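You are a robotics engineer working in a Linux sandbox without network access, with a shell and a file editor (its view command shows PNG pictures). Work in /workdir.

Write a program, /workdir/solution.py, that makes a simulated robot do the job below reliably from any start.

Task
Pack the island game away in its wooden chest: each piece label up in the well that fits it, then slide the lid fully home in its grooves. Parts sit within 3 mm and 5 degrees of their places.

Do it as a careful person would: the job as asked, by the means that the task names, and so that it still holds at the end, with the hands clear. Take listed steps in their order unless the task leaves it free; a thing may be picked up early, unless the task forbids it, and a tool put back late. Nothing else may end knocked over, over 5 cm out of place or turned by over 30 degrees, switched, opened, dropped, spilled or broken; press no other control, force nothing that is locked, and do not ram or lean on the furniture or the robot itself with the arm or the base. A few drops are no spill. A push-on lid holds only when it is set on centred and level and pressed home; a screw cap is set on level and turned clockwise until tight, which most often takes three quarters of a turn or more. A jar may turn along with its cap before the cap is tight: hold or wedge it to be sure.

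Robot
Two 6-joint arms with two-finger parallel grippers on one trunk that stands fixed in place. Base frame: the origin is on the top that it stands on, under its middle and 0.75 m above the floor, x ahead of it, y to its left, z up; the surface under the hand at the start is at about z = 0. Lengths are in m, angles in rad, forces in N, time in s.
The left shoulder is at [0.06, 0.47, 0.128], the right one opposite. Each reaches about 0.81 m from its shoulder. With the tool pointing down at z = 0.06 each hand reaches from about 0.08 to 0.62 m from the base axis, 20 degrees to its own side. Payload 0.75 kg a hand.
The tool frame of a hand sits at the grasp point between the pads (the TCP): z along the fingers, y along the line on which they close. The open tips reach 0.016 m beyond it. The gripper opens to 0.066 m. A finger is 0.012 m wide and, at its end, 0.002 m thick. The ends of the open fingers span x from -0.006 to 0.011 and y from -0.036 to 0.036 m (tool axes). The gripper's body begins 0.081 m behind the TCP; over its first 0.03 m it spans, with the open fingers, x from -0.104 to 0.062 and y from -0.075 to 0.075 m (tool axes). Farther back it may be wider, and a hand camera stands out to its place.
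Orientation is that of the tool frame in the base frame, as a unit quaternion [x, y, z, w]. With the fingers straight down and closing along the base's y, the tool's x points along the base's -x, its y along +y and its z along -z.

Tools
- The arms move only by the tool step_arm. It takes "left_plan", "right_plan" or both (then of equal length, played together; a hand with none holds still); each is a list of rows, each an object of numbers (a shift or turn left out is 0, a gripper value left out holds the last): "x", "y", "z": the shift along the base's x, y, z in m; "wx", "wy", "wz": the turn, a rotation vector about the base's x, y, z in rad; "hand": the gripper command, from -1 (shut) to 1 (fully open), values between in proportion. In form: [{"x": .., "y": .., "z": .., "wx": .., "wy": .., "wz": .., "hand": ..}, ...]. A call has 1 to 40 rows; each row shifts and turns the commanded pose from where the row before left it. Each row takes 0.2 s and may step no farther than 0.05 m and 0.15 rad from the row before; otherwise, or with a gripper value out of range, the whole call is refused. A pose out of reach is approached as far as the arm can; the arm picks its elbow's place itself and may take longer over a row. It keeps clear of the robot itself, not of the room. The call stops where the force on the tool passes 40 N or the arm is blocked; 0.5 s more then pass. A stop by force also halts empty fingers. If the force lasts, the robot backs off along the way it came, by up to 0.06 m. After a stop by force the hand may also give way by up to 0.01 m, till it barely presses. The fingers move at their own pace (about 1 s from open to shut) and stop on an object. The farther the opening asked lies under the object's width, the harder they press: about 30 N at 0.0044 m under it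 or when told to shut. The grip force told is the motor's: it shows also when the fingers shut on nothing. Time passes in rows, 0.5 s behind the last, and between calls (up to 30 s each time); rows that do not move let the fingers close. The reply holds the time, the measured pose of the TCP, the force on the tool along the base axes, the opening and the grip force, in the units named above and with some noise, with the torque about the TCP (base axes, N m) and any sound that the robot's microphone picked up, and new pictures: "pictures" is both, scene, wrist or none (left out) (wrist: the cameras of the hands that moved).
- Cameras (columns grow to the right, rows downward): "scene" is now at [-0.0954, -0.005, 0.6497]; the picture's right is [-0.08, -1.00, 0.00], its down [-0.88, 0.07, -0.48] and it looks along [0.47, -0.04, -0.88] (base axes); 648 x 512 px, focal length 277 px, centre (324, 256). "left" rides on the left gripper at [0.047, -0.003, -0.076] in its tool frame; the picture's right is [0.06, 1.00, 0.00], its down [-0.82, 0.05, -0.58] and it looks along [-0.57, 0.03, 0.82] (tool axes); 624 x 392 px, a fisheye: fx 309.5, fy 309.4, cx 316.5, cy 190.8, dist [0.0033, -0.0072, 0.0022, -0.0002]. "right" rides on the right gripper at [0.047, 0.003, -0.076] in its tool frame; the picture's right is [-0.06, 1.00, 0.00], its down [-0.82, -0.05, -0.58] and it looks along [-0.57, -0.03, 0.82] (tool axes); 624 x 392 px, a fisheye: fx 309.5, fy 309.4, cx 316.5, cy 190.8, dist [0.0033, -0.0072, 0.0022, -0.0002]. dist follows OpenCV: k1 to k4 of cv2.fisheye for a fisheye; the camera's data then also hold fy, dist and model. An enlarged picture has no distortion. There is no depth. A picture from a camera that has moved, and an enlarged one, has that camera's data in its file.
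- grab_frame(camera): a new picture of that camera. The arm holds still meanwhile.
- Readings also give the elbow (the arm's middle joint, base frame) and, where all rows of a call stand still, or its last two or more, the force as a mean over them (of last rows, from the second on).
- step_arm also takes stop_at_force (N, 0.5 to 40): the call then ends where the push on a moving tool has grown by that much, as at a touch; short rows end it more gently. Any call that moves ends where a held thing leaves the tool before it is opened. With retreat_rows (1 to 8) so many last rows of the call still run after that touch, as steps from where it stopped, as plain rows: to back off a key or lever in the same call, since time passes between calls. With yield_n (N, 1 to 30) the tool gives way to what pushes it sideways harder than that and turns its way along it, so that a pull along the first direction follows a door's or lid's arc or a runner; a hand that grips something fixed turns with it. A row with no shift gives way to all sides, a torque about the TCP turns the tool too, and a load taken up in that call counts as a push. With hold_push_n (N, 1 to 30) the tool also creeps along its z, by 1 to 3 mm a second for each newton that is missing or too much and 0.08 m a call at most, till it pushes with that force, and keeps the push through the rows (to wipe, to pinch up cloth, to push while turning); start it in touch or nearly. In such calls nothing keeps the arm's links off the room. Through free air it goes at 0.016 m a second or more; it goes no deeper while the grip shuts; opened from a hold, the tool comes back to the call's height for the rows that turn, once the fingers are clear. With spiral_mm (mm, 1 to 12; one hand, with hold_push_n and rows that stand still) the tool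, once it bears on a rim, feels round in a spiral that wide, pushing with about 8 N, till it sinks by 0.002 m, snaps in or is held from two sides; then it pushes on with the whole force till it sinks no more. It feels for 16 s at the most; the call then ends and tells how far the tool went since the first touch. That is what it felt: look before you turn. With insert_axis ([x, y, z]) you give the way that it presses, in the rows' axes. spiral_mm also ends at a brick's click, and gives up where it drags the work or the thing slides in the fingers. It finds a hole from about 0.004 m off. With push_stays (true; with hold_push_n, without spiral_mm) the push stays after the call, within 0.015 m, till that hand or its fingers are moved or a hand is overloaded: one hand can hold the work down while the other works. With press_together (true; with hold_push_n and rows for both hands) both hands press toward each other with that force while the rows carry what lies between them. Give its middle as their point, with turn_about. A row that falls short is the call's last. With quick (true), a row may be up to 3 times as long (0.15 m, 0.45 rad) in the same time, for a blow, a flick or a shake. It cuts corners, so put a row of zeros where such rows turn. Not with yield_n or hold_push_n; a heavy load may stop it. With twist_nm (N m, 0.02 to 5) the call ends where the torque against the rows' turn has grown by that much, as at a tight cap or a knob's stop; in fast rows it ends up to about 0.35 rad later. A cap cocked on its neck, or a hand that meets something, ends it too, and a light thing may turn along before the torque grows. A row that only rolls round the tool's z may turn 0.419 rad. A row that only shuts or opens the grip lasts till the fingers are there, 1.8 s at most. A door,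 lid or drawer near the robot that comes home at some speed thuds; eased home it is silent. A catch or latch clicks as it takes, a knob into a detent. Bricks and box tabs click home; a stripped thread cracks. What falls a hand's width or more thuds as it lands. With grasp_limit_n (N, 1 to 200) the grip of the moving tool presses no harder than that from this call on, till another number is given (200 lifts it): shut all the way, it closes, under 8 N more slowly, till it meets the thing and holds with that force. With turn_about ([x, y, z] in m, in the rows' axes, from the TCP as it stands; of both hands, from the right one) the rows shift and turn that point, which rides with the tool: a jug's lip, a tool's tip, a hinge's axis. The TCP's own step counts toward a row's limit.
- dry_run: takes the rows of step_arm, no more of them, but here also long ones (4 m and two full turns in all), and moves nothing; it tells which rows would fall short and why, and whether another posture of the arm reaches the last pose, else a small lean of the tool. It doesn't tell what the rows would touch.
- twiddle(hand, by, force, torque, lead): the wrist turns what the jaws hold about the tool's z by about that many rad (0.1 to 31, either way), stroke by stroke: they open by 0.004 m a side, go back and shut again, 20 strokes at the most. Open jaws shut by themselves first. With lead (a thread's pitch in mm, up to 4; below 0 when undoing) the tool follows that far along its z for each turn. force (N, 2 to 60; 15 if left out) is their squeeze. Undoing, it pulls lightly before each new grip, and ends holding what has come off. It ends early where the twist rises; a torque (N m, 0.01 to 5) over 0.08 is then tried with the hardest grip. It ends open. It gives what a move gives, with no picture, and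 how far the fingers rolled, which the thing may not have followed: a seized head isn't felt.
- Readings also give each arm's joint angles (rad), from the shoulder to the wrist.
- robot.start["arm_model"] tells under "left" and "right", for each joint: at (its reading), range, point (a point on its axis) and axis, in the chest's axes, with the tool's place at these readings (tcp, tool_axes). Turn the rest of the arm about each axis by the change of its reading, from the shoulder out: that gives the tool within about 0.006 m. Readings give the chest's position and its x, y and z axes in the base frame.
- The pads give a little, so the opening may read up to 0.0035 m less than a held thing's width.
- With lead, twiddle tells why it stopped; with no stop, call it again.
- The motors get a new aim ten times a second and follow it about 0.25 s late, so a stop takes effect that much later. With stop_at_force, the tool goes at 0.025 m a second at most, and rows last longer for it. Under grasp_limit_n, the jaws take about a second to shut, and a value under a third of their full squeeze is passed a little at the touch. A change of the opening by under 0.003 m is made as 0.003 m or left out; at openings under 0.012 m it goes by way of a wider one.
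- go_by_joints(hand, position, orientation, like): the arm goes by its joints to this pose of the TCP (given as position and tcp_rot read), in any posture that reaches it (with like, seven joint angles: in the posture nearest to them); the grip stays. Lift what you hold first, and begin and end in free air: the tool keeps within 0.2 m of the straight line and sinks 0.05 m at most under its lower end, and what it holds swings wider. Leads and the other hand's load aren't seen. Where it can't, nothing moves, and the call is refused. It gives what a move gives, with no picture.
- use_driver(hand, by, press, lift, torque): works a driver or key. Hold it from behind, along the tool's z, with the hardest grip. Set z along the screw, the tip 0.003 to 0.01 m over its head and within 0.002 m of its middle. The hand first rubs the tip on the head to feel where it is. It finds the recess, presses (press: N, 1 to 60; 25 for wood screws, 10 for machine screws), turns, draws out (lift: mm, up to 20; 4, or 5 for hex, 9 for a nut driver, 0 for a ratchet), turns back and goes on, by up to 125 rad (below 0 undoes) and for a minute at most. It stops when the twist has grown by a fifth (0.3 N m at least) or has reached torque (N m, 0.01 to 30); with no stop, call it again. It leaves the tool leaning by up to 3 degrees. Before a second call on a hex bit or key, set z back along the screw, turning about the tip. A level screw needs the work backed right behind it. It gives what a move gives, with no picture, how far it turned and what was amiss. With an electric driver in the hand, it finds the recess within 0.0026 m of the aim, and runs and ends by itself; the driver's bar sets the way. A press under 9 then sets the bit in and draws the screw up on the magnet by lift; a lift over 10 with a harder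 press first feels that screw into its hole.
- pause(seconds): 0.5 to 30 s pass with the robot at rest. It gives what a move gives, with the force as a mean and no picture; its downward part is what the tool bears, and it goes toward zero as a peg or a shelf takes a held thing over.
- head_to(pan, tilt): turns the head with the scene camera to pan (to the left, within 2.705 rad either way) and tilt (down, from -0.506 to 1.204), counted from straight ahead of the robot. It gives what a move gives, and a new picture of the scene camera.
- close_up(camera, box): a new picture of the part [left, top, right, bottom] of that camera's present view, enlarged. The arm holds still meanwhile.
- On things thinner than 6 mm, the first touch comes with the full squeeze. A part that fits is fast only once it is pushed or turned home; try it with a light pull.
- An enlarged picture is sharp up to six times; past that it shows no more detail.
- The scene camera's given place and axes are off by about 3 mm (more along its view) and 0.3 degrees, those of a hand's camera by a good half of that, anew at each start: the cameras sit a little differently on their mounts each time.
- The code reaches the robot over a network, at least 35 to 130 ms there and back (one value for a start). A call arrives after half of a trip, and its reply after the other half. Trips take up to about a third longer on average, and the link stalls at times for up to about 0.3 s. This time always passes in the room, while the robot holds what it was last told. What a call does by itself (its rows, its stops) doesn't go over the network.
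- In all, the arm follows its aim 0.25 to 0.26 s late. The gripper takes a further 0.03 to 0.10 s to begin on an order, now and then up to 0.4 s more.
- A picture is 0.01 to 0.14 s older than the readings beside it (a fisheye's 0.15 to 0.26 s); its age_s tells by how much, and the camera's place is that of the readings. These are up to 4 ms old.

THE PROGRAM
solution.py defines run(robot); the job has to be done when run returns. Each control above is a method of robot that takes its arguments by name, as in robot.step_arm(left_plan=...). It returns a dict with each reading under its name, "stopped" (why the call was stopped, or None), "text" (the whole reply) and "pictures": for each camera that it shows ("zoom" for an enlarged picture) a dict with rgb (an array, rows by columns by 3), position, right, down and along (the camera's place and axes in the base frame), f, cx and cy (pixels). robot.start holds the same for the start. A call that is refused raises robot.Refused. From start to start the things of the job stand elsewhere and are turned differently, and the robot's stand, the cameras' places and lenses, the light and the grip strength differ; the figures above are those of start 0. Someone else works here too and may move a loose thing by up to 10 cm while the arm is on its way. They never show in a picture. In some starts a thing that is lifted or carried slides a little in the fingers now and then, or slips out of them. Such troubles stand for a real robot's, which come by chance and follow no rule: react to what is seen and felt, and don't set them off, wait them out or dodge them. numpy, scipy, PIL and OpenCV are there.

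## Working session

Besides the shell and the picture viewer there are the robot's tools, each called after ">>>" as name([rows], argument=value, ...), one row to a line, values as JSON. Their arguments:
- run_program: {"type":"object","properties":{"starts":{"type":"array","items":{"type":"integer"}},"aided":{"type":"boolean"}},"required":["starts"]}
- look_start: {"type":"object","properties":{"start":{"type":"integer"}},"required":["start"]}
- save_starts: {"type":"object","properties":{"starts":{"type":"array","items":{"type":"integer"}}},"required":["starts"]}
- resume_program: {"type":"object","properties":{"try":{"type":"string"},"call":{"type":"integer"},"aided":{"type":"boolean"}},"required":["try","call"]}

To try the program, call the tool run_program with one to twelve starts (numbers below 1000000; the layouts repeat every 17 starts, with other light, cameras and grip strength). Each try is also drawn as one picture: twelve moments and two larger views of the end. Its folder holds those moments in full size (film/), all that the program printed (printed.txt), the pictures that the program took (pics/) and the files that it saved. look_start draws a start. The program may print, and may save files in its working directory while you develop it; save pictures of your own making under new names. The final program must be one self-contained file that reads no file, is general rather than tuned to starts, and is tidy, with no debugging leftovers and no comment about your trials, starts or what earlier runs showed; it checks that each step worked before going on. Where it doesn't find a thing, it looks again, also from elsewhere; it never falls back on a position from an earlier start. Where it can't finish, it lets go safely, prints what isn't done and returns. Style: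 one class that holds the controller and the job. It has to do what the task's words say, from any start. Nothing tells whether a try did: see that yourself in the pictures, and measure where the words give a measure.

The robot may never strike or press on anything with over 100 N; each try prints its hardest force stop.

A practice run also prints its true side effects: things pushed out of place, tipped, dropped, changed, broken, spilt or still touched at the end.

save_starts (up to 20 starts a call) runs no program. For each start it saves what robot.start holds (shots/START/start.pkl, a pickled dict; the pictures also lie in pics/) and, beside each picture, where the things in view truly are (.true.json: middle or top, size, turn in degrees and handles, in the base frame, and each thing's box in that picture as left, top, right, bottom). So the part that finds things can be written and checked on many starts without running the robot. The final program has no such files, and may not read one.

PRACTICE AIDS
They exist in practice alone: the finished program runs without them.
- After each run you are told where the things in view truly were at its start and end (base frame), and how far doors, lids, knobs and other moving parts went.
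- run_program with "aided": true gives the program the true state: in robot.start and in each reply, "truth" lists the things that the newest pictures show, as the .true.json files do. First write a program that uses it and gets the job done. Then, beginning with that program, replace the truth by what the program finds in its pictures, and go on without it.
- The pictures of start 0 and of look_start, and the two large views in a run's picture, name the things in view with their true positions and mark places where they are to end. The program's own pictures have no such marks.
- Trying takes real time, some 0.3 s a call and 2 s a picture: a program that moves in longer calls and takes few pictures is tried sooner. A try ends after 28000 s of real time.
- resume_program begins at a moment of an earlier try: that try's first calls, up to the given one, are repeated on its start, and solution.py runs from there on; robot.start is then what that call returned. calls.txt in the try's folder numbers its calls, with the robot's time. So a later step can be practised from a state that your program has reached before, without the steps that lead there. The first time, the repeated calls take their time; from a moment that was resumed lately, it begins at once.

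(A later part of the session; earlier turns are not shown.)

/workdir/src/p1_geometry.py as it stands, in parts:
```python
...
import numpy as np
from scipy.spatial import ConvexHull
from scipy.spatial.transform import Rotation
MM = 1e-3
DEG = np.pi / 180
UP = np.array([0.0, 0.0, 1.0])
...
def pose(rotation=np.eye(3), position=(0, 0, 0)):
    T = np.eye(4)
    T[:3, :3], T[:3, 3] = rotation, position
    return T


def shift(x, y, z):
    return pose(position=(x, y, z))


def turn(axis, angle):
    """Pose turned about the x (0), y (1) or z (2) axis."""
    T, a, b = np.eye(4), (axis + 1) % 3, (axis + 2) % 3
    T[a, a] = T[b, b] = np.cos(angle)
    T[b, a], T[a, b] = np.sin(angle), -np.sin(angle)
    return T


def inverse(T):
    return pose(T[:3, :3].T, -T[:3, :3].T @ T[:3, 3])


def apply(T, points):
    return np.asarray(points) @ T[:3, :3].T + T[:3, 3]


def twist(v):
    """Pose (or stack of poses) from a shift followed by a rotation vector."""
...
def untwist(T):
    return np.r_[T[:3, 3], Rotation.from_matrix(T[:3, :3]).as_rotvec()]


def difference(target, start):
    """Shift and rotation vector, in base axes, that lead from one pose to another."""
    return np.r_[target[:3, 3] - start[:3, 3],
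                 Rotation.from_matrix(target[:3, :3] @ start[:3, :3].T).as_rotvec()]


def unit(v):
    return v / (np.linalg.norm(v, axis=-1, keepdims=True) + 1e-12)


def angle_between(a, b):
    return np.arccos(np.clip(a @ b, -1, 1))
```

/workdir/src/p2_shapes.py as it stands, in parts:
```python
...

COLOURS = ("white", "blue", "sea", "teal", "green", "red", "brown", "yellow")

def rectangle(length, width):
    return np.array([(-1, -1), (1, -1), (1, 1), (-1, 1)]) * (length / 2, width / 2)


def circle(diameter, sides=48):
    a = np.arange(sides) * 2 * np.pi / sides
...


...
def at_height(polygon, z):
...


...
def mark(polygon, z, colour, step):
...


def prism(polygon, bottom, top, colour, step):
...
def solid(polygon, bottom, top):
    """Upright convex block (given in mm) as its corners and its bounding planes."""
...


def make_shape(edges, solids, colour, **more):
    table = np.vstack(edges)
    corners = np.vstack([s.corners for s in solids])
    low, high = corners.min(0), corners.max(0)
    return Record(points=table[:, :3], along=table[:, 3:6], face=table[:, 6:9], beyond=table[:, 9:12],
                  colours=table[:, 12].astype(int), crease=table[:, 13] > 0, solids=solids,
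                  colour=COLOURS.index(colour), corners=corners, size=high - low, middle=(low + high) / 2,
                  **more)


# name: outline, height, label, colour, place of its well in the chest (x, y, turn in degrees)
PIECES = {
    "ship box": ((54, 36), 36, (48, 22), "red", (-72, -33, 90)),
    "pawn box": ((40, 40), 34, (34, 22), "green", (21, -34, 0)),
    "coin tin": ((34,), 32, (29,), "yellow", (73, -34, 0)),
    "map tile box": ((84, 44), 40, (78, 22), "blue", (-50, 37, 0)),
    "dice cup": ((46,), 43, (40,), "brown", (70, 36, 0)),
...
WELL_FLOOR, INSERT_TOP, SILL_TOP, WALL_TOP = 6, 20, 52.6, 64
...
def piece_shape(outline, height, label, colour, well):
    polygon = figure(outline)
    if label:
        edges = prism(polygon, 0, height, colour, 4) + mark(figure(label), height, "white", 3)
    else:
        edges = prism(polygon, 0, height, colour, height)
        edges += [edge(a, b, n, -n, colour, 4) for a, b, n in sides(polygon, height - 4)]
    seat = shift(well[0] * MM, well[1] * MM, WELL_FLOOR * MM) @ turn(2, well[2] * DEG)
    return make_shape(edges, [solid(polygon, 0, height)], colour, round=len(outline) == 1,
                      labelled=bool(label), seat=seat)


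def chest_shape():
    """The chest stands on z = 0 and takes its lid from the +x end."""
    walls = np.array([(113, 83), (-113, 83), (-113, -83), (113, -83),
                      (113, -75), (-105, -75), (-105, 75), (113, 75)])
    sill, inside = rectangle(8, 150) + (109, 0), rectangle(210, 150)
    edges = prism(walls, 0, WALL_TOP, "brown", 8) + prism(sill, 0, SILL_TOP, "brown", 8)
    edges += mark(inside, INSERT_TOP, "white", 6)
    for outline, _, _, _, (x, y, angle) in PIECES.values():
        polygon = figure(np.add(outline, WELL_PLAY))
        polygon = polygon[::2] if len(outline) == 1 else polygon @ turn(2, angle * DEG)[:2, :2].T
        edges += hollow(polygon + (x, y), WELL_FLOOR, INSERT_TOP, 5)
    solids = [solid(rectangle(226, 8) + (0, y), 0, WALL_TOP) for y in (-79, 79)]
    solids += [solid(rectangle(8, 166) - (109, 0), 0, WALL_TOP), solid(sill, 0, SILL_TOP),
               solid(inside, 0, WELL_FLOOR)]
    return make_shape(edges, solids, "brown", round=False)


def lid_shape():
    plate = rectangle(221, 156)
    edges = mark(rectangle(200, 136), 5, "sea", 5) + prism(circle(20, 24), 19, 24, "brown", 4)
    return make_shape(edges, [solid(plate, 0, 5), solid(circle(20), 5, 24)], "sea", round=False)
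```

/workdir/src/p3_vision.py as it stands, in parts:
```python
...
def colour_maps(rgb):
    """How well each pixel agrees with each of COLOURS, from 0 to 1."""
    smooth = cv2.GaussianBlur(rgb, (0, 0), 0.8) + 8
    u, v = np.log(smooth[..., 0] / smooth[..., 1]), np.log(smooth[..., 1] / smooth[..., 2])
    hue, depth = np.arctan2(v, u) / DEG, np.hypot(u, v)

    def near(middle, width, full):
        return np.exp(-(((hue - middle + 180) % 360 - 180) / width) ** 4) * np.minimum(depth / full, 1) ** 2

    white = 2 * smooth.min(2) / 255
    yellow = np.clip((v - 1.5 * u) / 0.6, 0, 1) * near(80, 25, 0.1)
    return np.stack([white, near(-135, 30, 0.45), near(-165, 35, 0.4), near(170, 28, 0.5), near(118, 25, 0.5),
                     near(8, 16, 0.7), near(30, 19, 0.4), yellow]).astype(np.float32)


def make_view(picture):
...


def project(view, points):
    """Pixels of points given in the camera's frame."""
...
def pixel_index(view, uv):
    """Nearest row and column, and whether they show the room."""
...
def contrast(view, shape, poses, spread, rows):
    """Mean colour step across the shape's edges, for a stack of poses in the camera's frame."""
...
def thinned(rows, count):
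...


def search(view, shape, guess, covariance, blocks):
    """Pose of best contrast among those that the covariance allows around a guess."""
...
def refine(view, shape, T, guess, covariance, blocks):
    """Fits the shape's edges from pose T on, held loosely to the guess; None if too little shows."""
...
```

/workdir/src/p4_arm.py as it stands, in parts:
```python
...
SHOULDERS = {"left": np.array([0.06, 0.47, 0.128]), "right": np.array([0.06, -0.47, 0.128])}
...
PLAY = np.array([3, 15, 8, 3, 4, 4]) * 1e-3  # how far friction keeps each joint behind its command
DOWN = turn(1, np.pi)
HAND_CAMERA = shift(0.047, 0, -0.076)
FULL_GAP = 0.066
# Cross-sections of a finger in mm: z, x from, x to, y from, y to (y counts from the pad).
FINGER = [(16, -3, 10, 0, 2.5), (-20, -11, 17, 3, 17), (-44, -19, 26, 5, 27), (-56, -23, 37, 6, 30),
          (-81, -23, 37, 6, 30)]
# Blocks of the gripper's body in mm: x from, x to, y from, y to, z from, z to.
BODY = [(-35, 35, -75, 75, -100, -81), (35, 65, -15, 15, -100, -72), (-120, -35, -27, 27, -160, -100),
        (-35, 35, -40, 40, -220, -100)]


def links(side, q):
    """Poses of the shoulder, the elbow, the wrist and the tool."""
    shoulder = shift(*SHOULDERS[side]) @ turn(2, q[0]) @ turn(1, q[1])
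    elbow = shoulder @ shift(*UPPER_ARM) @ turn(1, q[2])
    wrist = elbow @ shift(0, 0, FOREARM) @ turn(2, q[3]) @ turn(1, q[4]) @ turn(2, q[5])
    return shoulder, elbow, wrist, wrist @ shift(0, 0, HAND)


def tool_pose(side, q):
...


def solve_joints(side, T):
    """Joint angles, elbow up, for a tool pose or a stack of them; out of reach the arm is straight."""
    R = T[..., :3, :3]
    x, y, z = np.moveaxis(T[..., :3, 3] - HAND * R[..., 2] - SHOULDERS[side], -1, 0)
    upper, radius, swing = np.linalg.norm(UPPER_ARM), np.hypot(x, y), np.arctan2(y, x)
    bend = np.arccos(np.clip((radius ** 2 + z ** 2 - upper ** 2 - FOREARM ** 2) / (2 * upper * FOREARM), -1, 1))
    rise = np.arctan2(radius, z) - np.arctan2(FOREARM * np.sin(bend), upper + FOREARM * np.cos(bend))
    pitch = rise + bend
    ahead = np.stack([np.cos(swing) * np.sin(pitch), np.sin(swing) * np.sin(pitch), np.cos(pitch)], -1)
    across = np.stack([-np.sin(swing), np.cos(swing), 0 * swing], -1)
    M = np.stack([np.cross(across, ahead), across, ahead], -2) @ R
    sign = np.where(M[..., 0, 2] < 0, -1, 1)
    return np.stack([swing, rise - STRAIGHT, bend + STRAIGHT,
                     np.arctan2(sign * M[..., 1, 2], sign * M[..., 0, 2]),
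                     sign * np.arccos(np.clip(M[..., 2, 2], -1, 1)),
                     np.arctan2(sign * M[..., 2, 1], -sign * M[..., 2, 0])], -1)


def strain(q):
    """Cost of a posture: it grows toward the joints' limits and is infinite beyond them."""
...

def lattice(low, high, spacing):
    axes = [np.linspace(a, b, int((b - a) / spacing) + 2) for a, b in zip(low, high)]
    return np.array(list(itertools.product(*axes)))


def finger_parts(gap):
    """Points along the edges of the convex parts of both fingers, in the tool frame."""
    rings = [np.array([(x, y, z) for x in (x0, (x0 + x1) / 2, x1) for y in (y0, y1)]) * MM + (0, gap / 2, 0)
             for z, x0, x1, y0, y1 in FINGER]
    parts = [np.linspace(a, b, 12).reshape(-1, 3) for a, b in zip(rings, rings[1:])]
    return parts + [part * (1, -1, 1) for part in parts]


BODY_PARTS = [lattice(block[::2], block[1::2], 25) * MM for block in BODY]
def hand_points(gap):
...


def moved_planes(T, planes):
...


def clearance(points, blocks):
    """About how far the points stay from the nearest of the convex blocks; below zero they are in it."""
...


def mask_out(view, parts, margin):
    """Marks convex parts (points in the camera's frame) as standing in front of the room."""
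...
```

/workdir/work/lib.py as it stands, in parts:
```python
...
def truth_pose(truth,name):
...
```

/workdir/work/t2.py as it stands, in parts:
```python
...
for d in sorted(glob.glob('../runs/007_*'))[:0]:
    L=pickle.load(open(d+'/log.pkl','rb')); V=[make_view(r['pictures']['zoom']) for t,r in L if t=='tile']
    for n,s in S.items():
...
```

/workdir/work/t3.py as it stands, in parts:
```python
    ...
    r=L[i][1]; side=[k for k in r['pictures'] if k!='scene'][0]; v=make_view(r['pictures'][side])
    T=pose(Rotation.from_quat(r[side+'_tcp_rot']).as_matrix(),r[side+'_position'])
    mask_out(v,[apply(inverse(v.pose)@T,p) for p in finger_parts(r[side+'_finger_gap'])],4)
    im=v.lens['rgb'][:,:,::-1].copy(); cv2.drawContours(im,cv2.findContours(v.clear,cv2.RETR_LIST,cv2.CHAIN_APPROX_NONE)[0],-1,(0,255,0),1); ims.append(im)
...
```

View /workdir/work/a.png

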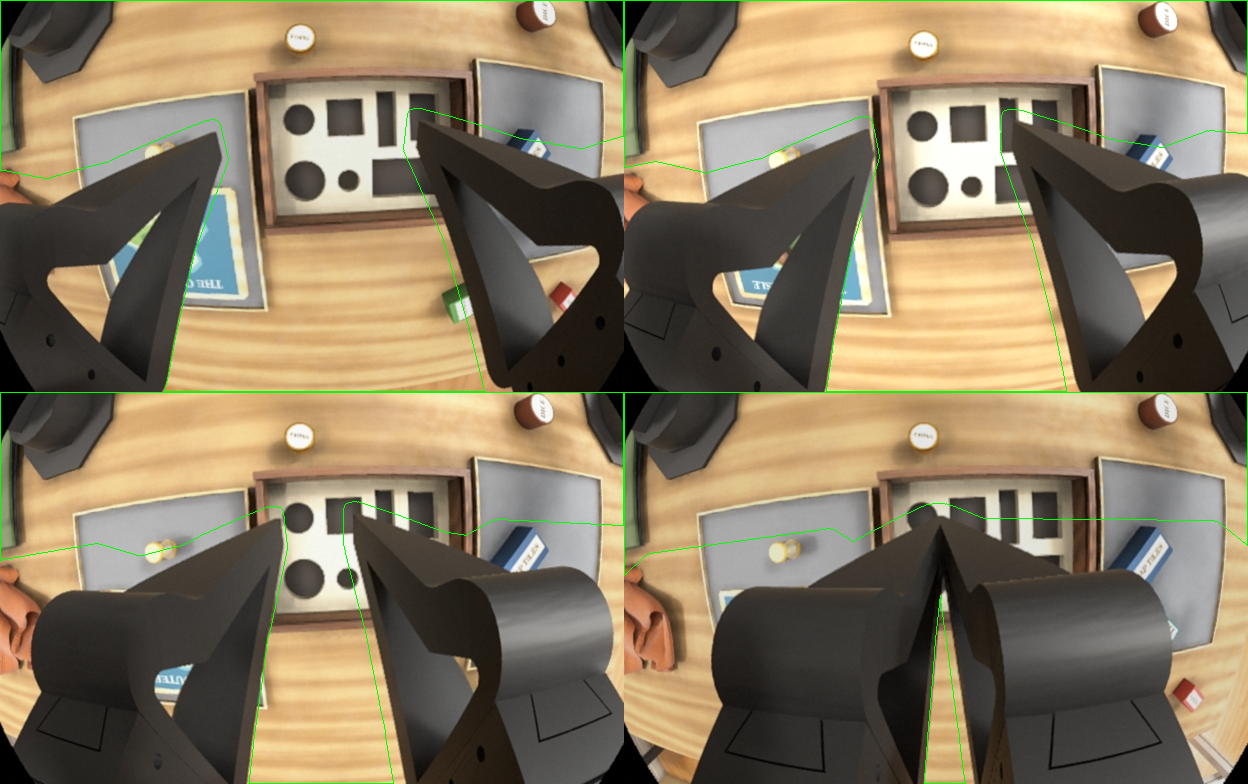

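```bash
cd /workdir && python3 - <<'E'
s=open('src/p4_arm.py').read()
s=s.replace('''FINGER = [(16, -3, 10, 0, 2.5), (-20, -11, 17, 3, 17), (-44, -19, 26, 5, 27), (-56, -23, 37, 6, 30),
          (-81, -23, 37, 6, 30)]''','''FINGER = [(16, -2, 9, 0, 2), (-20, -11, 16, 3, 17), (-44, -19, 24, 5, 26), (-56, -23, 34, 6, 28),
          (-81, -23, 34, 6, 28)]''')
s=s.replace('''

def links(side, q):''','''# The table, the camera's mast and the arms' bases.
FIXTURES = [solid(rectangle(3000, 3000), -100, 0), solid(rectangle(150, 60) - (45, 0), 0, 700),
            solid(circle(115), 0, 30)]
FIXTURES += [solid(circle(diameter) + shoulder[:2] / MM, 0, height)
             for shoulder in SHOULDERS.values() for diameter, height in ((200, 20), (150, 170))]


def links(side, q):''').replace("(-35, 35, -40, 40, -220, -100)]\n# The","(-35, 35, -40, 40, -220, -100)]\n# The")
open('src/p4_arm.py','w').write(s)

s=open('src/p2_shapes.py').read()
s=s.replace('"brown", "yellow")','"brown", "yellow", "wood", "grey")')
s=s.replace('''def make_shape(edges, solids, colour, **more):
''','''def make_shape(edges, solids, colour, turns, shades=(), **more):
    """Shades are the solids that may hide the shape's own edges; turns, how often it fits itself."""
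''').replace('''                  **more)
''','''                  turns=[turn(2, 2 * np.pi * k / turns) for k in range(turns)], round=turns > 4,
                  shades=[s.planes for s in shades], **more)
''')
s=s.replace('''    return make_shape(edges, [solid(polygon, 0, height)], colour, round=len(outline) == 1,
                      labelled=bool(label), seat=seat)''','''    turns = 24 if len(outline) == 1 else 4 if outline[0] == outline[1] else 2
    return make_shape(edges, [solid(polygon, 0, height)], colour, turns, labelled=bool(label), seat=seat)''')
s=s.replace('''solid(sill, 0, SILL_TOP),
               solid(inside, 0, WELL_FLOOR)]
    return make_shape(edges, solids, "brown", round=False)''','''solid(sill, 0, SILL_TOP)]
    return make_shape(edges, solids + [solid(inside, 0, INSERT_TOP)], "brown", 1, shades=solids)''')
s=s.replace('''mark(rectangle(200, 136), 5, "sea", 5) + prism(circle(20, 24), 19, 24, "brown", 4)
    return make_shape(edges, [solid(plate, 0, 5), solid(circle(20), 5, 24)], "sea", round=False)''','''mark(rectangle(199, 137), 5, "sea", 5)
    knob = solid(circle(20), 5, 24)
    return make_shape(edges, [solid(plate, 0, 5), knob], "sea", 2, shades=[knob])''')
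open('src/p2_shapes.py','w').write(s)

s=open('src/p3_vision.py').read()
s=s.replace('''near(30, 19, 0.4), yellow])''','''near(30, 19, 0.4), yellow, near(60, 20, 0.3),
                     np.exp(-(depth / 0.28) ** 4)])''')
s+='''def candidates(view, camera, shape, rest):
    """The likeliest places on the table for a shape that rests in a given way, as (score, pose)."""
    extent = shape.size.max()
    step = np.clip(extent / 14, 4 * MM, 14 * MM)
    places = lattice((-0.1, -0.62), (0.72, 0.62), step)
    middles = apply(inverse(camera), at_height(places, apply(rest, shape.middle)[2]))
    row, column, seen = pixel_index(view, project(view, middles))
    half = (0.6 * extent * view.lens["f"] / np.linalg.norm(middles, axis=1)).astype(int) + 1
    sums = cv2.integral(view.maps[shape.colour])
    share = sum(a * b * sums[np.clip(row + a * half, 0, len(sums) - 1),
                             np.clip(column + b * half, 0, sums.shape[1] - 1)]
                for a in (-1, 1) for b in (-1, 1)) / (2 * half) ** 2
    places = places[seen & (share > 0.05)]
    upright = abs(rest[2, 2]) > 0.9
    sweep = 0 if shape.round and upright else np.pi if upright and len(shape.turns) > 1 else 2 * np.pi
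    yaws = np.arange(0, sweep + 1e-6, min(3.2 * step / extent, 15 * DEG))
    poses = np.tile([turn(2, yaw) @ rest for yaw in yaws], (len(places), 1, 1, 1))
    poses[..., :2, 3] += places[:, None]
    poses = poses.reshape(-1, 4, 4)
    rows = np.arange(len(shape.points))
    rows = thinned(rows, 300 if shape.round else 130)
    score = np.concatenate([contrast(view, shape, inverse(camera) @ poses[k:k + 4000], 0.7 * step, rows)
                            for k in range(0, len(poses), 4000)] + [[]])
    found = []
    while len(found) < 3 and score.max(initial=0) > 0.05:
        best = poses[score.argmax()]
        found.append((score.max(), best))
        alike = np.einsum("kij,ij->k", poses[:, :3, :3], best[:3, :3]) > 2.5
        score[alike & (np.linalg.norm(poses[:, :2, 3] - best[:2, 3], axis=1) < 3 * step)] = 0
    return found


'''
open('src/p3_vision.py','w').write(s)

s=open('src/p4_arm.py').read()
lat=s[s.index('def lattice'):s.index('def finger_parts')]
open('src/p4_arm.py','w').write(s.replace(lat,''))
s=open('src/p1_geometry.py').read()
s=s.replace("from scipy.spatial import ConvexHull","from scipy.linalg import block_diag\nfrom scipy.spatial import ConvexHull")
s+=lat+'''def doubt(T, sideways, height, tilt, yaw, pivot=None):
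    """Covariance, in the frame of pose T, of an upset given in mm and degrees along the base's axes."""
    arm = np.zeros(3) if pivot is None else T[:3, 3] - pivot
    A = block_diag(T[:3, :3].T, T[:3, :3].T)
    A[:3, 3:] = T[:3, :3].T @ np.cross(np.eye(3), arm).T
    return A @ np.diag(np.r_[np.array([sideways, sideways, height]) * MM, np.array([tilt, tilt, yaw]) * DEG] ** 2) @ A.T


'''
open('src/p1_geometry.py','w').write(s)
E
cat > src/p5_packer.py <<'E'
# ---------------------------------------------------------------- the job

CARRY_HEIGHT = 0.082  # of the lowest point of the hand and its load
GRIP_FORCE = 15
ROW_KEYS = ("x", "y", "z", "wx", "wy", "wz")


class Packer:
    """Keeps one estimate of the things, the arms' offsets and the cameras' mounts, and works from it.

    A step that goes wrong raises RuntimeError; the job then regroups and plans afresh.
    """

    def __init__(self, robot):
        self.robot = robot
        self.state, self.covariance = np.zeros(0), np.zeros((0, 0))
        self.head_slot = self.new_slot(doubt(np.eye(4), 3, 4, 0.3, 0.3))
        self.arms = [self.new_arm(side) for side in SHOULDERS]
        self.chest = self.new_thing("chest", chest_shape())
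        self.lid = self.new_thing("lid", lid_shape())
        self.pieces = [self.new_thing(name, piece_shape(*data)) for name, data in PIECES.items()]
        self.things = [self.chest, self.lid] + self.pieces
        self.overview = None
        self.read(robot.start)

    def new_slot(self, covariance):
        self.state = np.r_[self.state, np.zeros(6)]
        self.covariance = block_diag(self.covariance, covariance)
        return slice(len(self.state) - 6, len(self.state))

    def new_thing(self, name, shape):
        return Record(name=name, shape=shape, slot=self.new_slot(np.zeros((6, 6))), base=None, arm=None,
                      seated=False)

    def new_arm(self, side):
        """The joints' offsets turn the hand by degrees but shift its tip by millimetres only."""
        q = solve_joints(side, shift(0.33, SHOULDERS[side][1] / 4, 0.1) @ DOWN)
        tip = np.stack([tool_pose(side, q + e * 1e-5)[:3, 3] - tool_pose(side, q)[:3, 3] for e in np.eye(6)], 1)
        tip /= 1e-5 * 7 * MM
        offsets = np.linalg.inv(np.diag((np.array([1.5, 2, 3, 4, 4, 3]) * DEG) ** -2) + tip.T @ tip)
        return Record(side=side, slot=self.new_slot(offsets), mount=self.new_slot(doubt(np.eye(4), 1.7, 1.7, 0.2, 0.2)),
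                      joints=None, gap=FULL_GAP, lag=np.zeros(6), load=None, calibrated=False, parked=False)

    # ------------------------------------------------------------ what is where

    def read(self, reply):
        for arm in self.arms:
            rotation = Rotation.from_quat(reply[arm.side + "_tcp_rot"]).as_matrix()
            joints = solve_joints(arm.side, pose(rotation, reply[arm.side + "_position"]))
            if arm.joints is not None:
                drift = 0.004 * np.linalg.norm(joints - arm.joints) + 1e-4
                self.covariance[arm.slot, arm.slot] += np.eye(6) * drift ** 2
            arm.joints, arm.gap = joints, reply[arm.side + "_finger_gap"]

    def tool(self, arm, x=None):
        return tool_pose(arm.side, arm.joints + (self.state if x is None else x)[arm.slot])

    def where(self, thing, x=None):
        x = self.state if x is None else x
        T = thing.base @ twist(x[thing.slot])
        if thing.arm:
            return self.tool(thing.arm, x) @ T
        return self.where(self.chest, x) @ T if thing.seated else T

    def camera(self, view, x=None):
        x = self.state if x is None else x
        if view.arm:
            mount = HAND_CAMERA @ twist(x[view.arm.mount]) @ inverse(HAND_CAMERA)
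            return self.tool(view.arm, x) @ mount @ inverse(tool_pose(view.arm.side, view.arm.joints)) @ view.pose
        eye = shift(*view.pose[:3, 3])
        return eye @ twist(x[self.head_slot]) @ inverse(eye) @ view.pose

    def put(self, thing, T, covariance, arm=None, seated=False):
        """Starts the estimate of a thing afresh at pose T: loose, in a hand or in its well."""
        if thing.arm:
            thing.arm.load = None
        thing.arm, thing.seated = arm, seated
        if arm:
            arm.load = thing
        thing.base = inverse(self.tool(arm) if arm else self.where(self.chest) if seated else np.eye(4)) @ T
        self.state[thing.slot] = 0
        self.covariance[thing.slot], self.covariance[:, thing.slot] = 0, 0
        self.covariance[thing.slot, thing.slot] = covariance

    def lose(self, thing):
        self.put(thing, np.eye(4), 0)
        thing.base = None

    def blocks(self, *leave_out, fixtures=True):
        """Bounding planes of everything known, but for the things to leave out."""
        result = [s.planes for s in FIXTURES] if fixtures else []
        for thing in self.things:
            if thing.base is not None and not any(thing is other for other in leave_out):
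                result += [moved_planes(self.where(thing), s.planes) for s in thing.shape.solids]
        return result

    # ------------------------------------------------------------ looking

    def view(self, picture, arm=None):
        """Prepares a picture and masks the robot in it."""
        view = make_view(picture)
        view.arm = arm
        to_camera = inverse(self.camera(view))
        for other in self.arms:
            if other is arm:
                mask_out(view, [apply(to_camera @ self.tool(arm), p) for p in finger_parts(arm.gap)], 4)
            elif not other.parked:
                frames = links(other.side, other.joints + self.state[other.slot])
                parts = [apply(frames[-1], p) for p in finger_parts(other.gap) + BODY_PARTS]
                girth = lattice([-0.04] * 3, [0.04] * 3, 1)
                parts += [np.r_[a[:3, 3] + girth, b[:3, 3] + girth] for a, b in zip(frames[:2], frames[1:3])]
                mask_out(view, [apply(to_camera, p) for p in parts], 3)
        return view

    def relative(self, view, thing, x):
        return inverse(self.camera(view, x)) @ self.where(thing, x)

    def sensitivity(self, view, thing, x):
        back = inverse(self.relative(view, thing, x))
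        return np.stack([untwist(back @ self.relative(view, thing, x + 1e-5 * e)) for e in np.eye(len(x))], 1) / 1e-5

    def match(self, view, thing, slack):
        """Best fit of a thing near its expected place, allowing it the slack of having moved."""
        guess, H = self.relative(view, thing, self.state), self.sensitivity(view, thing, self.state)
        expected = H @ self.covariance @ H.T + np.eye(6) * 1e-10
        back = inverse(self.where(thing))
        blocks = thing.shape.shades + [moved_planes(back, b) for b in self.blocks(thing, fixtures=False)]
        starts = guess, search(view, thing.shape, guess, expected + slack, blocks)
        fits = [refine(view, thing.shape, T, guess, expected + slack, blocks) for T in starts]
        fit = max(filter(None, fits), key=lambda f: f.support, default=None)
        if fit:
            away = untwist(inverse(guess) @ fit.pose)
            fit.pull = np.linalg.solve(expected + slack, away)
            g = fit.pull + fit.information @ away
            fit.surprise = g @ away - g @ np.linalg.solve(fit.information + np.linalg.inv(expected), g)
        return fit

    def sight(self, view, thing, slack=None):
        """Updates the estimate from a picture of a thing; False if the thing isn't seen there."""
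        if slack is None:
            T = self.where(thing)
            slack = doubt(T, 2, 3, 3, 3, self.tool(thing.arm)[:3, 3]) if thing.arm else doubt(T, 6, 1, 0.1, 4)
        fit = self.match(view, thing, slack)
        if not convincing(fit):
            return False
        if fit.surprise > 12:
            self.covariance[thing.slot, thing.slot] += slack
        x, P = self.state, self.covariance
        for _ in range(2):
            H = self.sensitivity(view, thing, x)
            error = untwist(inverse(fit.pose) @ self.relative(view, thing, x))
            gain = P @ H.T @ np.linalg.inv(np.eye(6) + fit.information @ H @ P @ H.T)
            x = self.state + gain @ (fit.pull + fit.information @ (H @ (x - self.state) - error))
        P = P - gain @ fit.information @ H @ P
        self.state, self.covariance = x, (P + P.T) / 2
        return True

    def hunt(self, views, thing, rests=(np.eye(4),)):
        """Looks for a loose thing anywhere in the pictures."""
        shape, options = thing.shape, []
        self.lose(thing)
        others = self.blocks(fixtures=False)
        for view, rest in itertools.product(views, rests):
            rest = shift(0, 0, 2.5 * MM * (thing is not self.chest)) @ grounded(shape, rest)
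            options += [(score, T, view) for score, T in candidates(view, self.camera(view), shape, rest)
                        if not others or clearance(apply(T, shape.middle[None]), others) > 0]
        best, best_merit = None, 0
        for _, T, view in sorted(options, key=lambda option: -option[0])[:5]:
            covariance = doubt(T, max(5, shape.size.max() / 20 / MM), 0.3 if thing is self.chest else 2.5, 0.1, 7)
            self.put(thing, T, covariance)
            fit = self.match(view, thing, 0)
            if convincing(fit) and fit.support * fit.contrast > best_merit:
                best, best_merit = (T, covariance, view), fit.support * fit.contrast
        self.lose(thing)
        if best:
            self.put(thing, *best[:2])
            self.sight(best[2], thing, 0)
        return bool(best)

    def zoom(self, points):
        """Enlarged picture from the head of the part of the room round some points."""
        uv = project(self.overview, apply(inverse(self.camera(self.overview)), points))
        size = np.array(self.overview.clear.shape[::-1])
        low, high = np.clip(uv.min(0), 0, size - 20), np.clip(uv.max(0), 20, size)
        box = [int(v) for v in np.r_[low, np.maximum(high, low + 20)]]
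        return self.view(self.robot.close_up(camera="scene", box=box)["pictures"]["zoom"])

    def survey(self, things):
        """Finds things from the head, with the arms out of the way."""
        for arm in self.arms:
            self.park(arm)
        for pan, tilt in ((0, 1.0), (0.25, 1.1), (-0.25, 0.9)):
            reply = self.robot.head_to(pan=pan, tilt=tilt)
            self.read(reply)
            self.overview = self.view(reply["pictures"]["scene"])
            self.covariance[self.head_slot, self.head_slot] += doubt(np.eye(4), 0.5, 0.5, 0.1, 0.1)
            tiles = []
            for thing in things:
                if thing is self.chest or thing is self.lid:
                    self.hunt([self.overview], thing)
                    continue
                tiles = tiles or [self.zoom(lattice((x - 0.23, y - 0.23, 0), (x + 0.23, y + 0.23, 0.05), 1))
                                  for x in (0.14, 0.5) for y in (0.36, 0, -0.36)]
                self.hunt(tiles, thing)
            things = [thing for thing in things if thing.base is None]
            if not things:
                return

    def locate(self, view, thing):
        """Confirms a loose thing's place from a hand's picture; a step can't go on if it has moved far."""
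        before = self.where(thing)
        if not self.sight(view, thing):
            self.hunt([view], thing)
            raise RuntimeError(f"the {thing.name} is not where it was")
        moved = difference(self.where(thing), before)
        if np.linalg.norm(moved[:2]) > 20 * MM:
            raise RuntimeError(f"the {thing.name} has moved")

    # ------------------------------------------------------------ moving

    def send(self, arm, steps, look=False, gap=None, rest=1, **options):
        """Plays shifts and turns of the commanded pose; gives the hand's view if asked to look."""
        rows = []
        for step in steps:
            n = int(max(np.linalg.norm(step[:3]) / 0.048, np.linalg.norm(step[3:]) / 0.145)) + 1
            rows += [dict(zip(ROW_KEYS, (step / n).tolist())) for _ in range(n)]
        rows += [dict(x=0.0) for _ in range(rest + look)]
        if gap is not None:
            rows[0]["hand"] = float(np.clip(2 * gap / FULL_GAP - 1, -1, 1))
        arm.parked = False
        for k in range(0, len(rows), 40):
            pictures = "wrist" if look and k + 40 >= len(rows) else "none"
            reply = self.robot.step_arm(**{arm.side + "_plan": rows[k:k + 40]}, pictures=pictures, **options)
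            self.read(reply)
            short = [key for key in reply if key.startswith(arm.side) and "out of reach" in key]
            if reply["stopped"] or short:
                arm.lag = np.zeros(6)
                raise RuntimeError(reply["stopped"] or short[0])
        return self.view(reply["pictures"][arm.side], arm) if look else None

    def follow(self, arm, path, **options):
        """Goes through joint readings, leading each joint by its play."""
        q, steps = arm.joints, []
        command = tool_pose(arm.side, q + arm.lag)
        for goal in path:
            arm.lag, q = np.clip(arm.lag + 8 * (goal - q), -PLAY, PLAY), goal
            steps.append(difference(tool_pose(arm.side, q + arm.lag), command))
            command = tool_pose(arm.side, q + arm.lag)
        return self.send(arm, steps, **options)

    def joints_for(self, arm, T):
        return solve_joints(arm.side, T) - self.state[arm.slot]

    def line(self, arm, start, end, step):
        d = difference(end, start)
        n = int(max(np.linalg.norm(d[:3]) / step, np.linalg.norm(d[3:]) / (4 * step))) + 1
        between = [pose(twist(d * t)[:3, :3] @ start[:3, :3], start[:3, 3] + d[:3] * t) for t in np.arange(1, n + 1) / n]
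        return list(self.joints_for(arm, np.array(between)))

    def go(self, arm, *poses, step=0.015, **options):
        """Moves the tool along straight lines."""
        poses = [self.tool(arm), *poses]
        path = [q for start, end in zip(poses, poses[1:]) for q in self.line(arm, start, end, step)]
        return self.follow(arm, path, **options)

    def slide(self, arm, *shifts, **options):
        """Shifts the command as it is; fine as long as the joints end by moving as they last did."""
        T, steps = self.tool(arm), []
        for d in shifts:
            a, b = self.joints_for(arm, np.array([T, shift(*d) @ T]))
            arm.lag, T = np.clip(arm.lag + 8 * (b - a), -PLAY, PLAY), shift(*d) @ T
            steps.append(difference(tool_pose(arm.side, b), tool_pose(arm.side, a)) * (1, 1, 1, 0, 0, 0))
        return self.send(arm, steps, **options)

    def raised(self, T, corners=None):
        """Tool pose or poses lifted so that the fingertips and a load's corners (tool frame) clear everything."""
        points = np.r_[[(0, 0, 0.016)], np.zeros((0, 3)) if corners is None else corners]
        lowest = (T[..., 2, :3] @ points.T).min(-1) + T[..., 2, 3]
        result = T.copy()
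        result[..., 2, 3] += np.maximum(CARRY_HEIGHT - lowest, 0)
        return result

    def travel(self, arm, goal, **options):
        """Rises, then swings over everything to a pose above the goal."""
        load = arm.load and apply(inverse(self.tool(arm)) @ self.where(arm.load), arm.load.shape.corners)
        start = self.raised(self.tool(arm), load)
        path = self.line(arm, self.tool(arm), start, 0.02)
        a, b = self.joints_for(arm, np.array([start, shift(0, 0, 0.012) @ self.raised(goal, load)]))
        n = int(max(abs(b - a) / (0.07, 0.08, 0.12, 0.2, 0.2, 0.2))) + 3
        for t in np.linspace(0, 1, n + 1):
            q = a + (b - a) * t * t * (3 - 2 * t)
            path.append(self.joints_for(arm, self.raised(tool_pose(arm.side, q + self.state[arm.slot]), load)))
        path.append(self.joints_for(arm, self.raised(goal, load)))
        return self.follow(arm, path, **options)

    def park(self, arm):
        if not arm.parked:
            side = np.sign(SHOULDERS[arm.side][1])
            self.travel(arm, shift(0.27, side * 0.62, 0.2) @ turn(2, side * 35 * DEG) @ DOWN, rest=0)
            arm.parked = True

    def take_turn(self, arm):
        """Clears the other arm away; an arm's first turn begins with a look into the chest."""
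        for other in self.arms:
            if other is not arm:
                self.park(other)
        if not arm.calibrated:
            x, y, _ = self.where(self.chest)[:3, 3] - SHOULDERS[arm.side]
            ahead = shift(*SHOULDERS[arm.side][:2], 0.16) @ turn(2, np.arctan2(y, x))
            view = self.travel(arm, ahead @ shift(np.clip(np.hypot(x, y) - 0.03, 0.25, 0.52), 0, 0) @ DOWN,
                               gap=FULL_GAP, look=True)
            self.locate(view, self.chest)
            arm.calibrated = True

    def settle(self, arm, thing, goal, back, tolerance, point=(0, 0, 0)):
        """Brings a point of the held thing to its place by repeating one stroke, which evens out the play."""
        for attempt in range(5):
            now = self.where(thing)
            error = apply(goal, point) - apply(now, point)
            across = error - unit(back[0]) * (error @ unit(back[0]))
            turned = np.linalg.norm(difference(goal, now)[3:]) > (0.4 + 0.2 * attempt) * DEG
            if not turned and np.linalg.norm(across) < tolerance and np.linalg.norm(error) < 1.5 * MM:
                return
            if turned:
                target = goal @ inverse(now) @ self.tool(arm)
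                self.go(arm, shift(*(0.6 * back[0] + back[1])) @ target, shift(*(0.3 * back[0])) @ target, target,
                        step=0.01)
            else:
                self.slide(arm, back[0] + back[1] + error, np.zeros(3), -0.4 * back[0] - back[1],
                           -0.3 * back[0], -0.3 * back[0])

    # ------------------------------------------------------------ planning

    def grips(self, piece, T):
        """Ways to hold a piece that rests at pose T, as (cost, tool pose in the piece's frame, width)."""
        shape, result = piece.shape, []
        k = np.argmax(abs(T[2, :3]))
        up = np.eye(3)[k] * np.sign(T[2, k])
        if shape.round and k == 2:
            axes = [S[:3, 1] for S in shape.turns]
        else:
            axes = [s * np.eye(3)[j] for j in range(3) if j != k and not (shape.round and j == 2) for s in (1, -1)]
        for axis, lean in itertools.product(axes, (0, 10, 20, 30, 40, 50, -10, -20, -30, -40, -50)):
            width = shape.size[0] if shape.round else abs(axis) @ shape.size
            if width < FULL_GAP - 8 * MM:
                point = shape.middle + up * (shape.size[k] / 2 - (5 + abs(lean) / 12) * MM)
                frame = pose(np.c_[np.cross(axis, -up), axis, -up], point)
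                cost = (lean / 30) ** 2 + (lean < 0) + width * 10
                result.append((cost, frame @ turn(1, -lean * DEG) @ shift(-4 * MM, 0, -8 * MM), width))
        return result

    def effort(self, arm, T, corners=None):
        """Strain of reaching tool poses and of rising from them."""
        return np.maximum(strain(self.joints_for(arm, T)), strain(self.joints_for(arm, self.raised(T, corners))))

    def best_seat(self, arm, piece, grip, width):
        """Easiest way into the well with this grip, as (cost, seat in the chest's frame, height of release)."""
        chest, best = self.where(self.chest), (np.inf, None, None)
        if not -0.15 < grip[2, 0] * np.sign(-grip[2, 2]) * -1 < 0.45 or grip[2, 2] > 0:
            return best
        seats = piece.shape.seat @ np.array(piece.shape.turns)
        efforts = self.effort(arm, chest @ seats @ grip, apply(inverse(grip), piece.shape.corners))
        blocks, hand = self.blocks(piece), hand_points(width + 4 * MM)
        for k in np.argsort(efforts):
            for height in (0, 2, 4, 6, 7):
                if efforts[k] + 0.15 * height < best[0]:
                    room = clearance(apply(shift(0, 0, height * MM) @ chest @ seats[k] @ grip, hand), blocks)
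                    cost = efforts[k] + 0.15 * height + 0.4 * max(2.5 - room / MM, 0)
                    if room > -0.5 * MM and cost < best[0]:
                        best = cost, seats[k], height * MM
        return best

    def seat_costs(self, arm, piece, grips):
        """Cost of seating the piece with each grip; grips that differ by a turn of the piece cost the same."""
        known = {}
        for _, grip, width in grips:
            key = (*grip[2].round(4), round(width, 4))
            if key not in known:
                known[key] = self.best_seat(arm, piece, grip, width)[0]
            yield known[key]

    def free_spots(self, piece):
        """Bare, level places away from other things, as points on the table or on a tray."""
        radius = np.linalg.norm(piece.shape.size[:2]) / 2
        blocks, result = self.blocks(piece)[1:], []
        to_camera = inverse(self.camera(self.overview))
        disc = np.vstack([at_height(circle(2 * r), 0) for r in np.linspace(0, radius + 0.012, 6)])
        for x, y in lattice((0.1, -0.3), (0.52, 0.3), 0.025):
            if clearance(np.array([[x, y, 0.015]]), blocks) > radius + 0.03:
                row, column, _ = pixel_index(self.overview, project(self.overview, apply(to_camera, disc + (x, y, 0))))
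                result += [(x, y, z) for colour, z in (("wood", 0), ("grey", 5 * MM))
                           if self.overview.maps[COLOURS.index(colour), row, column].min() > 0.4]
        return np.array(result).reshape(-1, 3)

    def stopovers(self, piece, rest):
        """Poses to put the piece down at, resting in a given way, and the cost of going on from each."""
        yaws = np.array([turn(2, a * 30 * DEG) for a in range(12)])
        spots = self.free_spots(piece)
        poses = (twist(np.c_[spots, 0 * spots])[:, None] @ yaws @ grounded(piece.shape, rest)).reshape(-1, 4, 4)
        costs = np.full(len(poses), np.inf)
        grips = [g for g in self.grips(piece, rest) if g[0] < 1.1]
        for arm in self.arms:
            for (cost, grip, _), onward in zip(grips, self.seat_costs(arm, piece, grips)):
                costs = np.minimum(costs, cost + min(onward, 6) + self.effort(arm, poses @ grip))
        return poses, costs

    def best_stopover(self, arm, piece, grip, width, stopovers):
        poses, onward = stopovers
        costs = onward + self.effort(arm, poses @ grip, apply(inverse(grip), piece.shape.corners))
        blocks, hand = self.blocks(piece), hand_points(width + 10 * MM)
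        for k in np.argsort(costs)[:100]:
            if costs[k] < np.inf and clearance(apply(poses[k] @ grip, hand), blocks) > 8 * MM:
                return costs[k], poses[k]
        return np.inf, None

    def best_pick(self, piece):
        """The arm, grip and finger opening that get a piece into its well most easily."""
        T, blocks, options = self.where(piece), self.blocks(piece), []
        grips = self.grips(piece, T)
        for arm in self.arms:
            efforts = self.effort(arm, T @ np.array([grip for _, grip, _ in grips]),)
            for (cost, grip, width), effort, onward in zip(grips, efforts, self.seat_costs(arm, piece, grips)):
                corners = apply(inverse(grip), piece.shape.corners)
                if effort < np.inf and self.effort(arm, T @ grip, corners) < np.inf:
                    for spare in (16 * MM, 8 * MM):
                        gap = min(width + spare, FULL_GAP)
                        room = clearance(apply(T @ grip, hand_points(gap)), blocks)
                        if room > 4 * MM:
                            break
                    if room > 0:
                        options.append(Record(cost=cost + effort + 0.2 * max(8 - room / MM, 0), onward=onward,
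                                              arm=arm, grip=grip, width=width, gap=gap))
        if not options:
            raise RuntimeError(f"no way to take the {piece.name}")
        if min(option.onward for option in options) == np.inf:
            stopovers = self.stopovers(piece, np.eye(4))
            options = sorted(options, key=lambda option: option.cost)[:12]
            for option in options:
                option.onward = self.best_stopover(option.arm, piece, option.grip, option.width, stopovers)[0]
        return min(options, key=lambda option: option.cost + min(option.onward, 100))

    # ------------------------------------------------------------ the pieces

    def pick(self, thing, plan):
        arm = plan.arm
        view = self.travel(arm, self.where(thing) @ plan.grip, gap=plan.gap, look=True)
        self.locate(view, thing)
        for _ in range(3):
            self.locate(self.go(arm, shift(0, 0, 0.022) @ self.where(thing) @ plan.grip, look=True), thing)
            error = difference(self.where(thing) @ plan.grip, self.tool(arm))
            if np.linalg.norm(error[:2]) < 3 * MM and np.linalg.norm(error[3:]) < 2.5 * DEG:
                break
        self.go(arm, self.where(thing) @ plan.grip, step=0.008)
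        if difference(self.where(thing) @ plan.grip, self.tool(arm))[2] < -1.5 * MM:
            self.go(arm, self.where(thing) @ plan.grip)
        self.send(arm, [], gap=0, grasp_limit_n=GRIP_FORCE)
        T = self.where(thing)
        if not -5 * MM < arm.gap - plan.width < 3 * MM:
            self.send(arm, [], gap=plan.gap)
            self.lose(thing)
            raise RuntimeError(f"missed the {thing.name}")
        self.put(thing, T, doubt(T, 1.5, 1, 1.5, 1.5, self.tool(arm)[:3, 3]), arm)

    def grip_on(self, thing):
        return inverse(self.where(thing)) @ self.tool(thing.arm)

    def check_load(self, view, thing):
        if not self.sight(view, thing):
            if not self.sight(view, thing, doubt(self.where(thing), 4, 7, 9, 6, self.tool(thing.arm)[:3, 3])):
                raise RuntimeError(f"the {thing.name} is not seen in the hand")

    def let_go(self, arm, spare):
        """Opens the fingers and rises straight up; gives the hand's view from there."""
        self.send(arm, [], gap=arm.gap + spare)
        thing = arm.load
        T = self.where(thing)
        self.put(thing, T, doubt(T, 2, 2, 1, 2))
        return self.go(arm, self.raised(self.tool(arm)), step=0.01, look=True)

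    def put_down(self, piece, T):
        arm = piece.arm
        self.check_load(self.travel(arm, T @ self.grip_on(piece), look=True), piece)
        self.go(arm, shift(0, 0, 8 * MM) @ T @ self.grip_on(piece))
        self.go(arm, shift(0, 0, -1 * MM) @ T @ self.grip_on(piece), step=0.005)
        view = self.let_go(arm, 12 * MM)
        self.put(piece, T, doubt(T, 4, 1.5, 0.1, 4))
        self.locate(view, piece)

    def misfit(self, piece, seat):
        """How far the piece's foot is off its well sideways, how high above the floor, and its tilt."""
        T = inverse(self.where(self.chest) @ seat) @ self.where(piece)
        foot = np.zeros((1, 3)) if piece.shape.round else piece.shape.corners[:4]
        off = (apply(T, foot) - foot)[:, :2]
        return np.linalg.norm(off) if piece.shape.round else abs(off).max(), T[2, 3], angle_between(T[:3, 2], UP)

    def seat_pose(self, piece, seat, height):
        """Where the piece belongs at a height above its seat; a round one may keep its turn."""
        T = shift(0, 0, height) @ self.where(self.chest) @ seat
        if piece.shape.round:
            T = T @ turn(2, untwist(inverse(T) @ self.where(piece))[5])
        return T

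    def insert(self, piece, seat, release):
        arm = piece.arm
        hover = (INSERT_TOP - WELL_FLOOR + 3) * MM

        def look(view):
            self.check_load(view, piece)
            self.covariance[self.chest.slot, self.chest.slot] += doubt(np.eye(4), 0.3, 0, 0, 0.1)
            self.locate(view, self.chest)

        look(self.travel(arm, self.where(self.chest) @ seat @ self.grip_on(piece), look=True))
        aside = unit(np.cross(UP, self.tool(arm)[:3, 3] - SHOULDERS[arm.side])) * 4 * MM
        target = self.seat_pose(piece, seat, hover) @ self.grip_on(piece)
        look(self.go(arm, shift(*aside + UP * 0.04) @ target, shift(0, 0, 0.015) @ target, target, look=True))
        for attempt in range(8):
            off, height, tilt = self.misfit(piece, seat)
            if off < (0.45 + 0.05 * attempt) * MM and tilt < 1.5 * DEG and height > hover - 3 * MM:
                look(self.slide(arm, *[UP * (release - 1 * MM - height) / 5] * 5, look=True))
                if self.misfit(piece, seat)[1] < release + 2.5 * MM:
                    break
                self.slide(arm, UP * 0.02, UP * 0.02, -UP * 0.01, -UP * 0.01)
            self.settle(arm, piece, self.seat_pose(piece, seat, hover), (UP * 0.03, aside), 0.25 * MM)
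            look(self.send(arm, [], rest=0, look=True))
        else:
            raise RuntimeError(f"the {piece.name} doesn't go into its well")
        T = self.seat_pose(piece, seat, 0)
        view = self.let_go(arm, 5 * MM)
        self.sight(view, self.chest)
        self.put(piece, T, doubt(T, 1, 3, 2, 1), seated=True)
        if not self.sight(view, piece):
            self.lose(piece)
            raise RuntimeError(f"the {piece.name} is not seen in its well")

    def pack(self, piece):
        """One step toward having the piece in its well."""
        if not piece.arm:
            plan = self.best_pick(piece)
            self.take_turn(plan.arm)
            self.pick(piece, plan)
        arm, grip = piece.arm, self.grip_on(piece)
        _, seat, release = self.best_seat(arm, piece, grip, arm.gap)
        if seat is not None:
            return self.insert(piece, seat, release)
        _, spot = self.best_stopover(arm, piece, grip, arm.gap, self.stopovers(piece, np.eye(4)))
        if spot is None:
            raise RuntimeError(f"no place to put the {piece.name} down")
        self.put_down(piece, spot)

    def work(self):
        self.survey(self.things)
        for piece in self.pieces:
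            for _ in range(6):
                try:
                    lost = [thing for thing in (self.chest, piece) if thing.base is None]
                    if lost:
                        self.survey(lost)
                    self.pack(piece)
                except RuntimeError as trouble:
                    print(trouble)
                    for arm in self.arms:
                        if arm.load and arm.gap < 0.01:
                            self.lose(arm.load)
                if piece.seated:
                    break
        for arm in self.arms:
            self.park(arm)


def run(robot):
    Packer(robot).work()
E
python3 - <<'E'
s=open('/workdir/src/p3_vision.py').read()
s=s.replace('''def candidates(''','''def convincing(fit):
    return fit is not None and fit.support > 0.4 and fit.contrast > 0.15


def candidates(''')
open('/workdir/src/p3_vision.py','w').write(s)
s=open('/workdir/src/p2_shapes.py').read()
s=s.replace('''# name: outline,''','''def grounded(shape, T):
    """Pose with the turn of T at which the shape stands on the origin."""
    R = T[:3, :3]
    return pose(R, -np.r_[(R @ shape.middle)[:2], (shape.corners @ R[2]).min()])


# name: outline,''')
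open('/workdir/src/p2_shapes.py','w').write(s)
E
cat > work/t4.py <<'E'
from lib import *
# offline survey + plan test
class Fake:
    def __init__(s,L): s.start=L[3][1]; s.L=L
import sys
for d in sorted(glob.glob('../runs/007_*'))[int(sys.argv[1])::2]:
    L=pickle.load(open(d+'/log.pkl','rb')); p=Packer(Fake(L)); t0=time.time()
    for a in p.arms: a.parked=True
    p.overview=p.view(L[3][1]['pictures']['scene']); V=[p.view(r['pictures']['zoom']) for t,r in L if t=='tile']
    out=[]
    for th in p.things:
        t1=time.time(); ok=p.hunt([p.overview] if th.name in('chest','lid') else V,th)
        if ok:
            e=difference(p.where(th),truth_pose(L[-1][1],th.name)); per=360/len(th.shape.turns)
            out.append('%s %.0f,%.0f,%.0f|%.0f (%.1fs)'%(th.name[:4],*e[:3]*1e3,0 if th.shape.round else (e[5]/DEG+per/2)%per-per/2,time.time()-t1))
        else: out.append(th.name+' MISSING')
    print(d[-2:],'; '.join(out),flush=True)
E
cd work; (OMP_NUM_THREADS=1 python3 t4.py 0 > /tmp/o0 2>&1 &  OMP_NUM_THREADS=1 python3 t4.py 1 > /tmp/o1 2>&1; wait); cat /tmp/o0 /tmp/o1
```

```text
17 ches -2,-2,0|0 (1.7s); lid -1,-9,0|1 (0.8s); ship -4,-4,-7|0 (1.0s); pawn -5,-5,-5|1 (1.1s); coin 0,-13,-5|0 (0.9s); map  -5,-5,-1|0 (1.2s); dice -7,-5,2|0 (0.6s); tide -6,-3,-5|1 (1.1s); sand -6,-8,0|0 (1.2s)
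21 ches -1,-2,0|-0 (1.8s); lid -3,-10,-4|-0 (0.7s); ship -1,-3,-7|-0 (1.1s); pawn -2,-2,-6|0 (0.9s); coin -1,-19,-9|0 (0.5s); map  -10,-2,2|-0 (1.1s); dice -10,-2,-1|0 (0.6s); tide -12,-2,3|-1 (1.2s); sand -6,-8,-3|0 (0.7s)
26 ches 4,2,-0|0 (1.6s); lid 4,11,-4|-0 (0.7s); ship 9,6,-7|0 (1.6s); pawn 7,6,-4|0 (1.1s); coin 8,16,-6|0 (0.9s); map  -1,7,2|0 (1.2s); dice -1,8,3|0 (0.6s); tide 2,6,-2|0 (1.3s); sand -0,9,0|0 (1.3s)
28 ches 4,-4,-0|0 (1.2s); lid 4,-10,-4|0 (0.7s); ship 1,-6,-1|0 (0.7s); pawn 5,-4,-5|-0 (1.0s); coin 1,-6,-2|0 (1.0s); map  2,2,-3|0 (1.3s); dice 2,-0,-2|0 (0.5s); tide -2,-1,1|1 (1.3s); sand 2,-11,-2|0 (1.5s)
31 ches 1,5,-0|-0 (1.6s); lid 1,1,-4|1 (0.7s); ship 0,9,-3|0 (0.8s); pawn 1,12,-5|-0 (1.2s); coin 1,3,-3|0 (0.6s); map  -5,8,-1|-0 (1.4s); dice -2,8,-4|0 (0.6s); tide -4,9,-3|0 (1.1s); sand -6,3,2|0 (0.7s)
43 ches 7,-3,-0|0 (1.9s); lid 7,4,-5|-0 (0.7s); ship 8,-2,-6|0 (1.6s); pawn 7,-2,-4|0 (1.2s); coin 9,6,-5|0 (0.5s); map  7,0,-2|0 (1.3s); dice 6,0,2|0 (0.7s); tide 6,-1,-1|0 (1.2s); sand 9,2,-2|0 (0.6s)
19 ches -6,-1,0|-0 (1.2s); lid -7,-7,-2|0 (0.8s); ship -8,1,-1|1 (0.6s); pawn -9,3,-1|-0 (1.0s); coin -4,-4,-5|0 (1.3s); map  -6,6,-5|-0 (1.4s); dice -10,3,-1|0 (0.6s); tide -11,3,1|0 (1.4s); sand -4,-9,-6|0 (1.9s)
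24 ches -0,2,-0|0 (1.4s); lid MISSING; ship 1,2,-0|-2 (0.9s); pawn 1,6,-2|-0 (1.1s); coin -0,-7,-7|0 (0.9s); map  3,7,-3|-1 (1.3s); dice 1,6,-3|0 (0.5s); tide -3,2,1|-0 (1.4s); sand -2,-4,-6|0 (1.3s)
27 ches 6,-1,-0|-0 (2.1s); lid MISSING; ship 12,1,-7|-0 (0.9s); pawn 10,-1,-0|-0 (0.9s); coin 12,-5,-6|0 (0.5s); map  5,4,0|-0 (1.1s); dice 10,3,-2|0 (0.7s); tide 5,3,-1|0 (1.4s); sand 6,0,-4|0 (0.7s)
29 ches 4,3,0|0 (1.4s); lid 5,-4,-4|1 (0.7s); ship 1,4,-8|-0 (0.9s); pawn -2,3,-5|-1 (0.9s); coin 0,-6,-0|0 (0.9s); map  1,3,-5|1 (1.3s); dice -0,-0,-2|0 (0.6s); tide -5,1,0|0 (1.0s); sand 1,-7,-6|0 (1.3s)
32 ches 3,0,-0|0 (1.1s); lid 3,-8,-2|0 (0.7s); ship -1,-5,1|-1 (0.8s); pawn 1,-4,-5|1 (1.2s); coin 3,-10,-5|0 (1.2s); map  3,5,-7|0 (1.0s); dice -2,2,-0|0 (0.6s); tide 2,4,-4|-0 (1.5s); sand 1,1,-3|0 (1.7s)
56 ches 0,-1,0|0 (1.8s); lid 1,-9,-2|1 (0.8s); ship -7,-4,-2|-0 (0.9s); pawn -5,-2,-6|1 (1.1s); coin -1,-14,-3|0 (0.5s); map  -6,-2,-5|0 (1.5s); dice -4,-5,-3|0 (0.7s); tide -6,-2,-4|1 (1.3s); sand -9,-8,-1|0 (0.6s)
```

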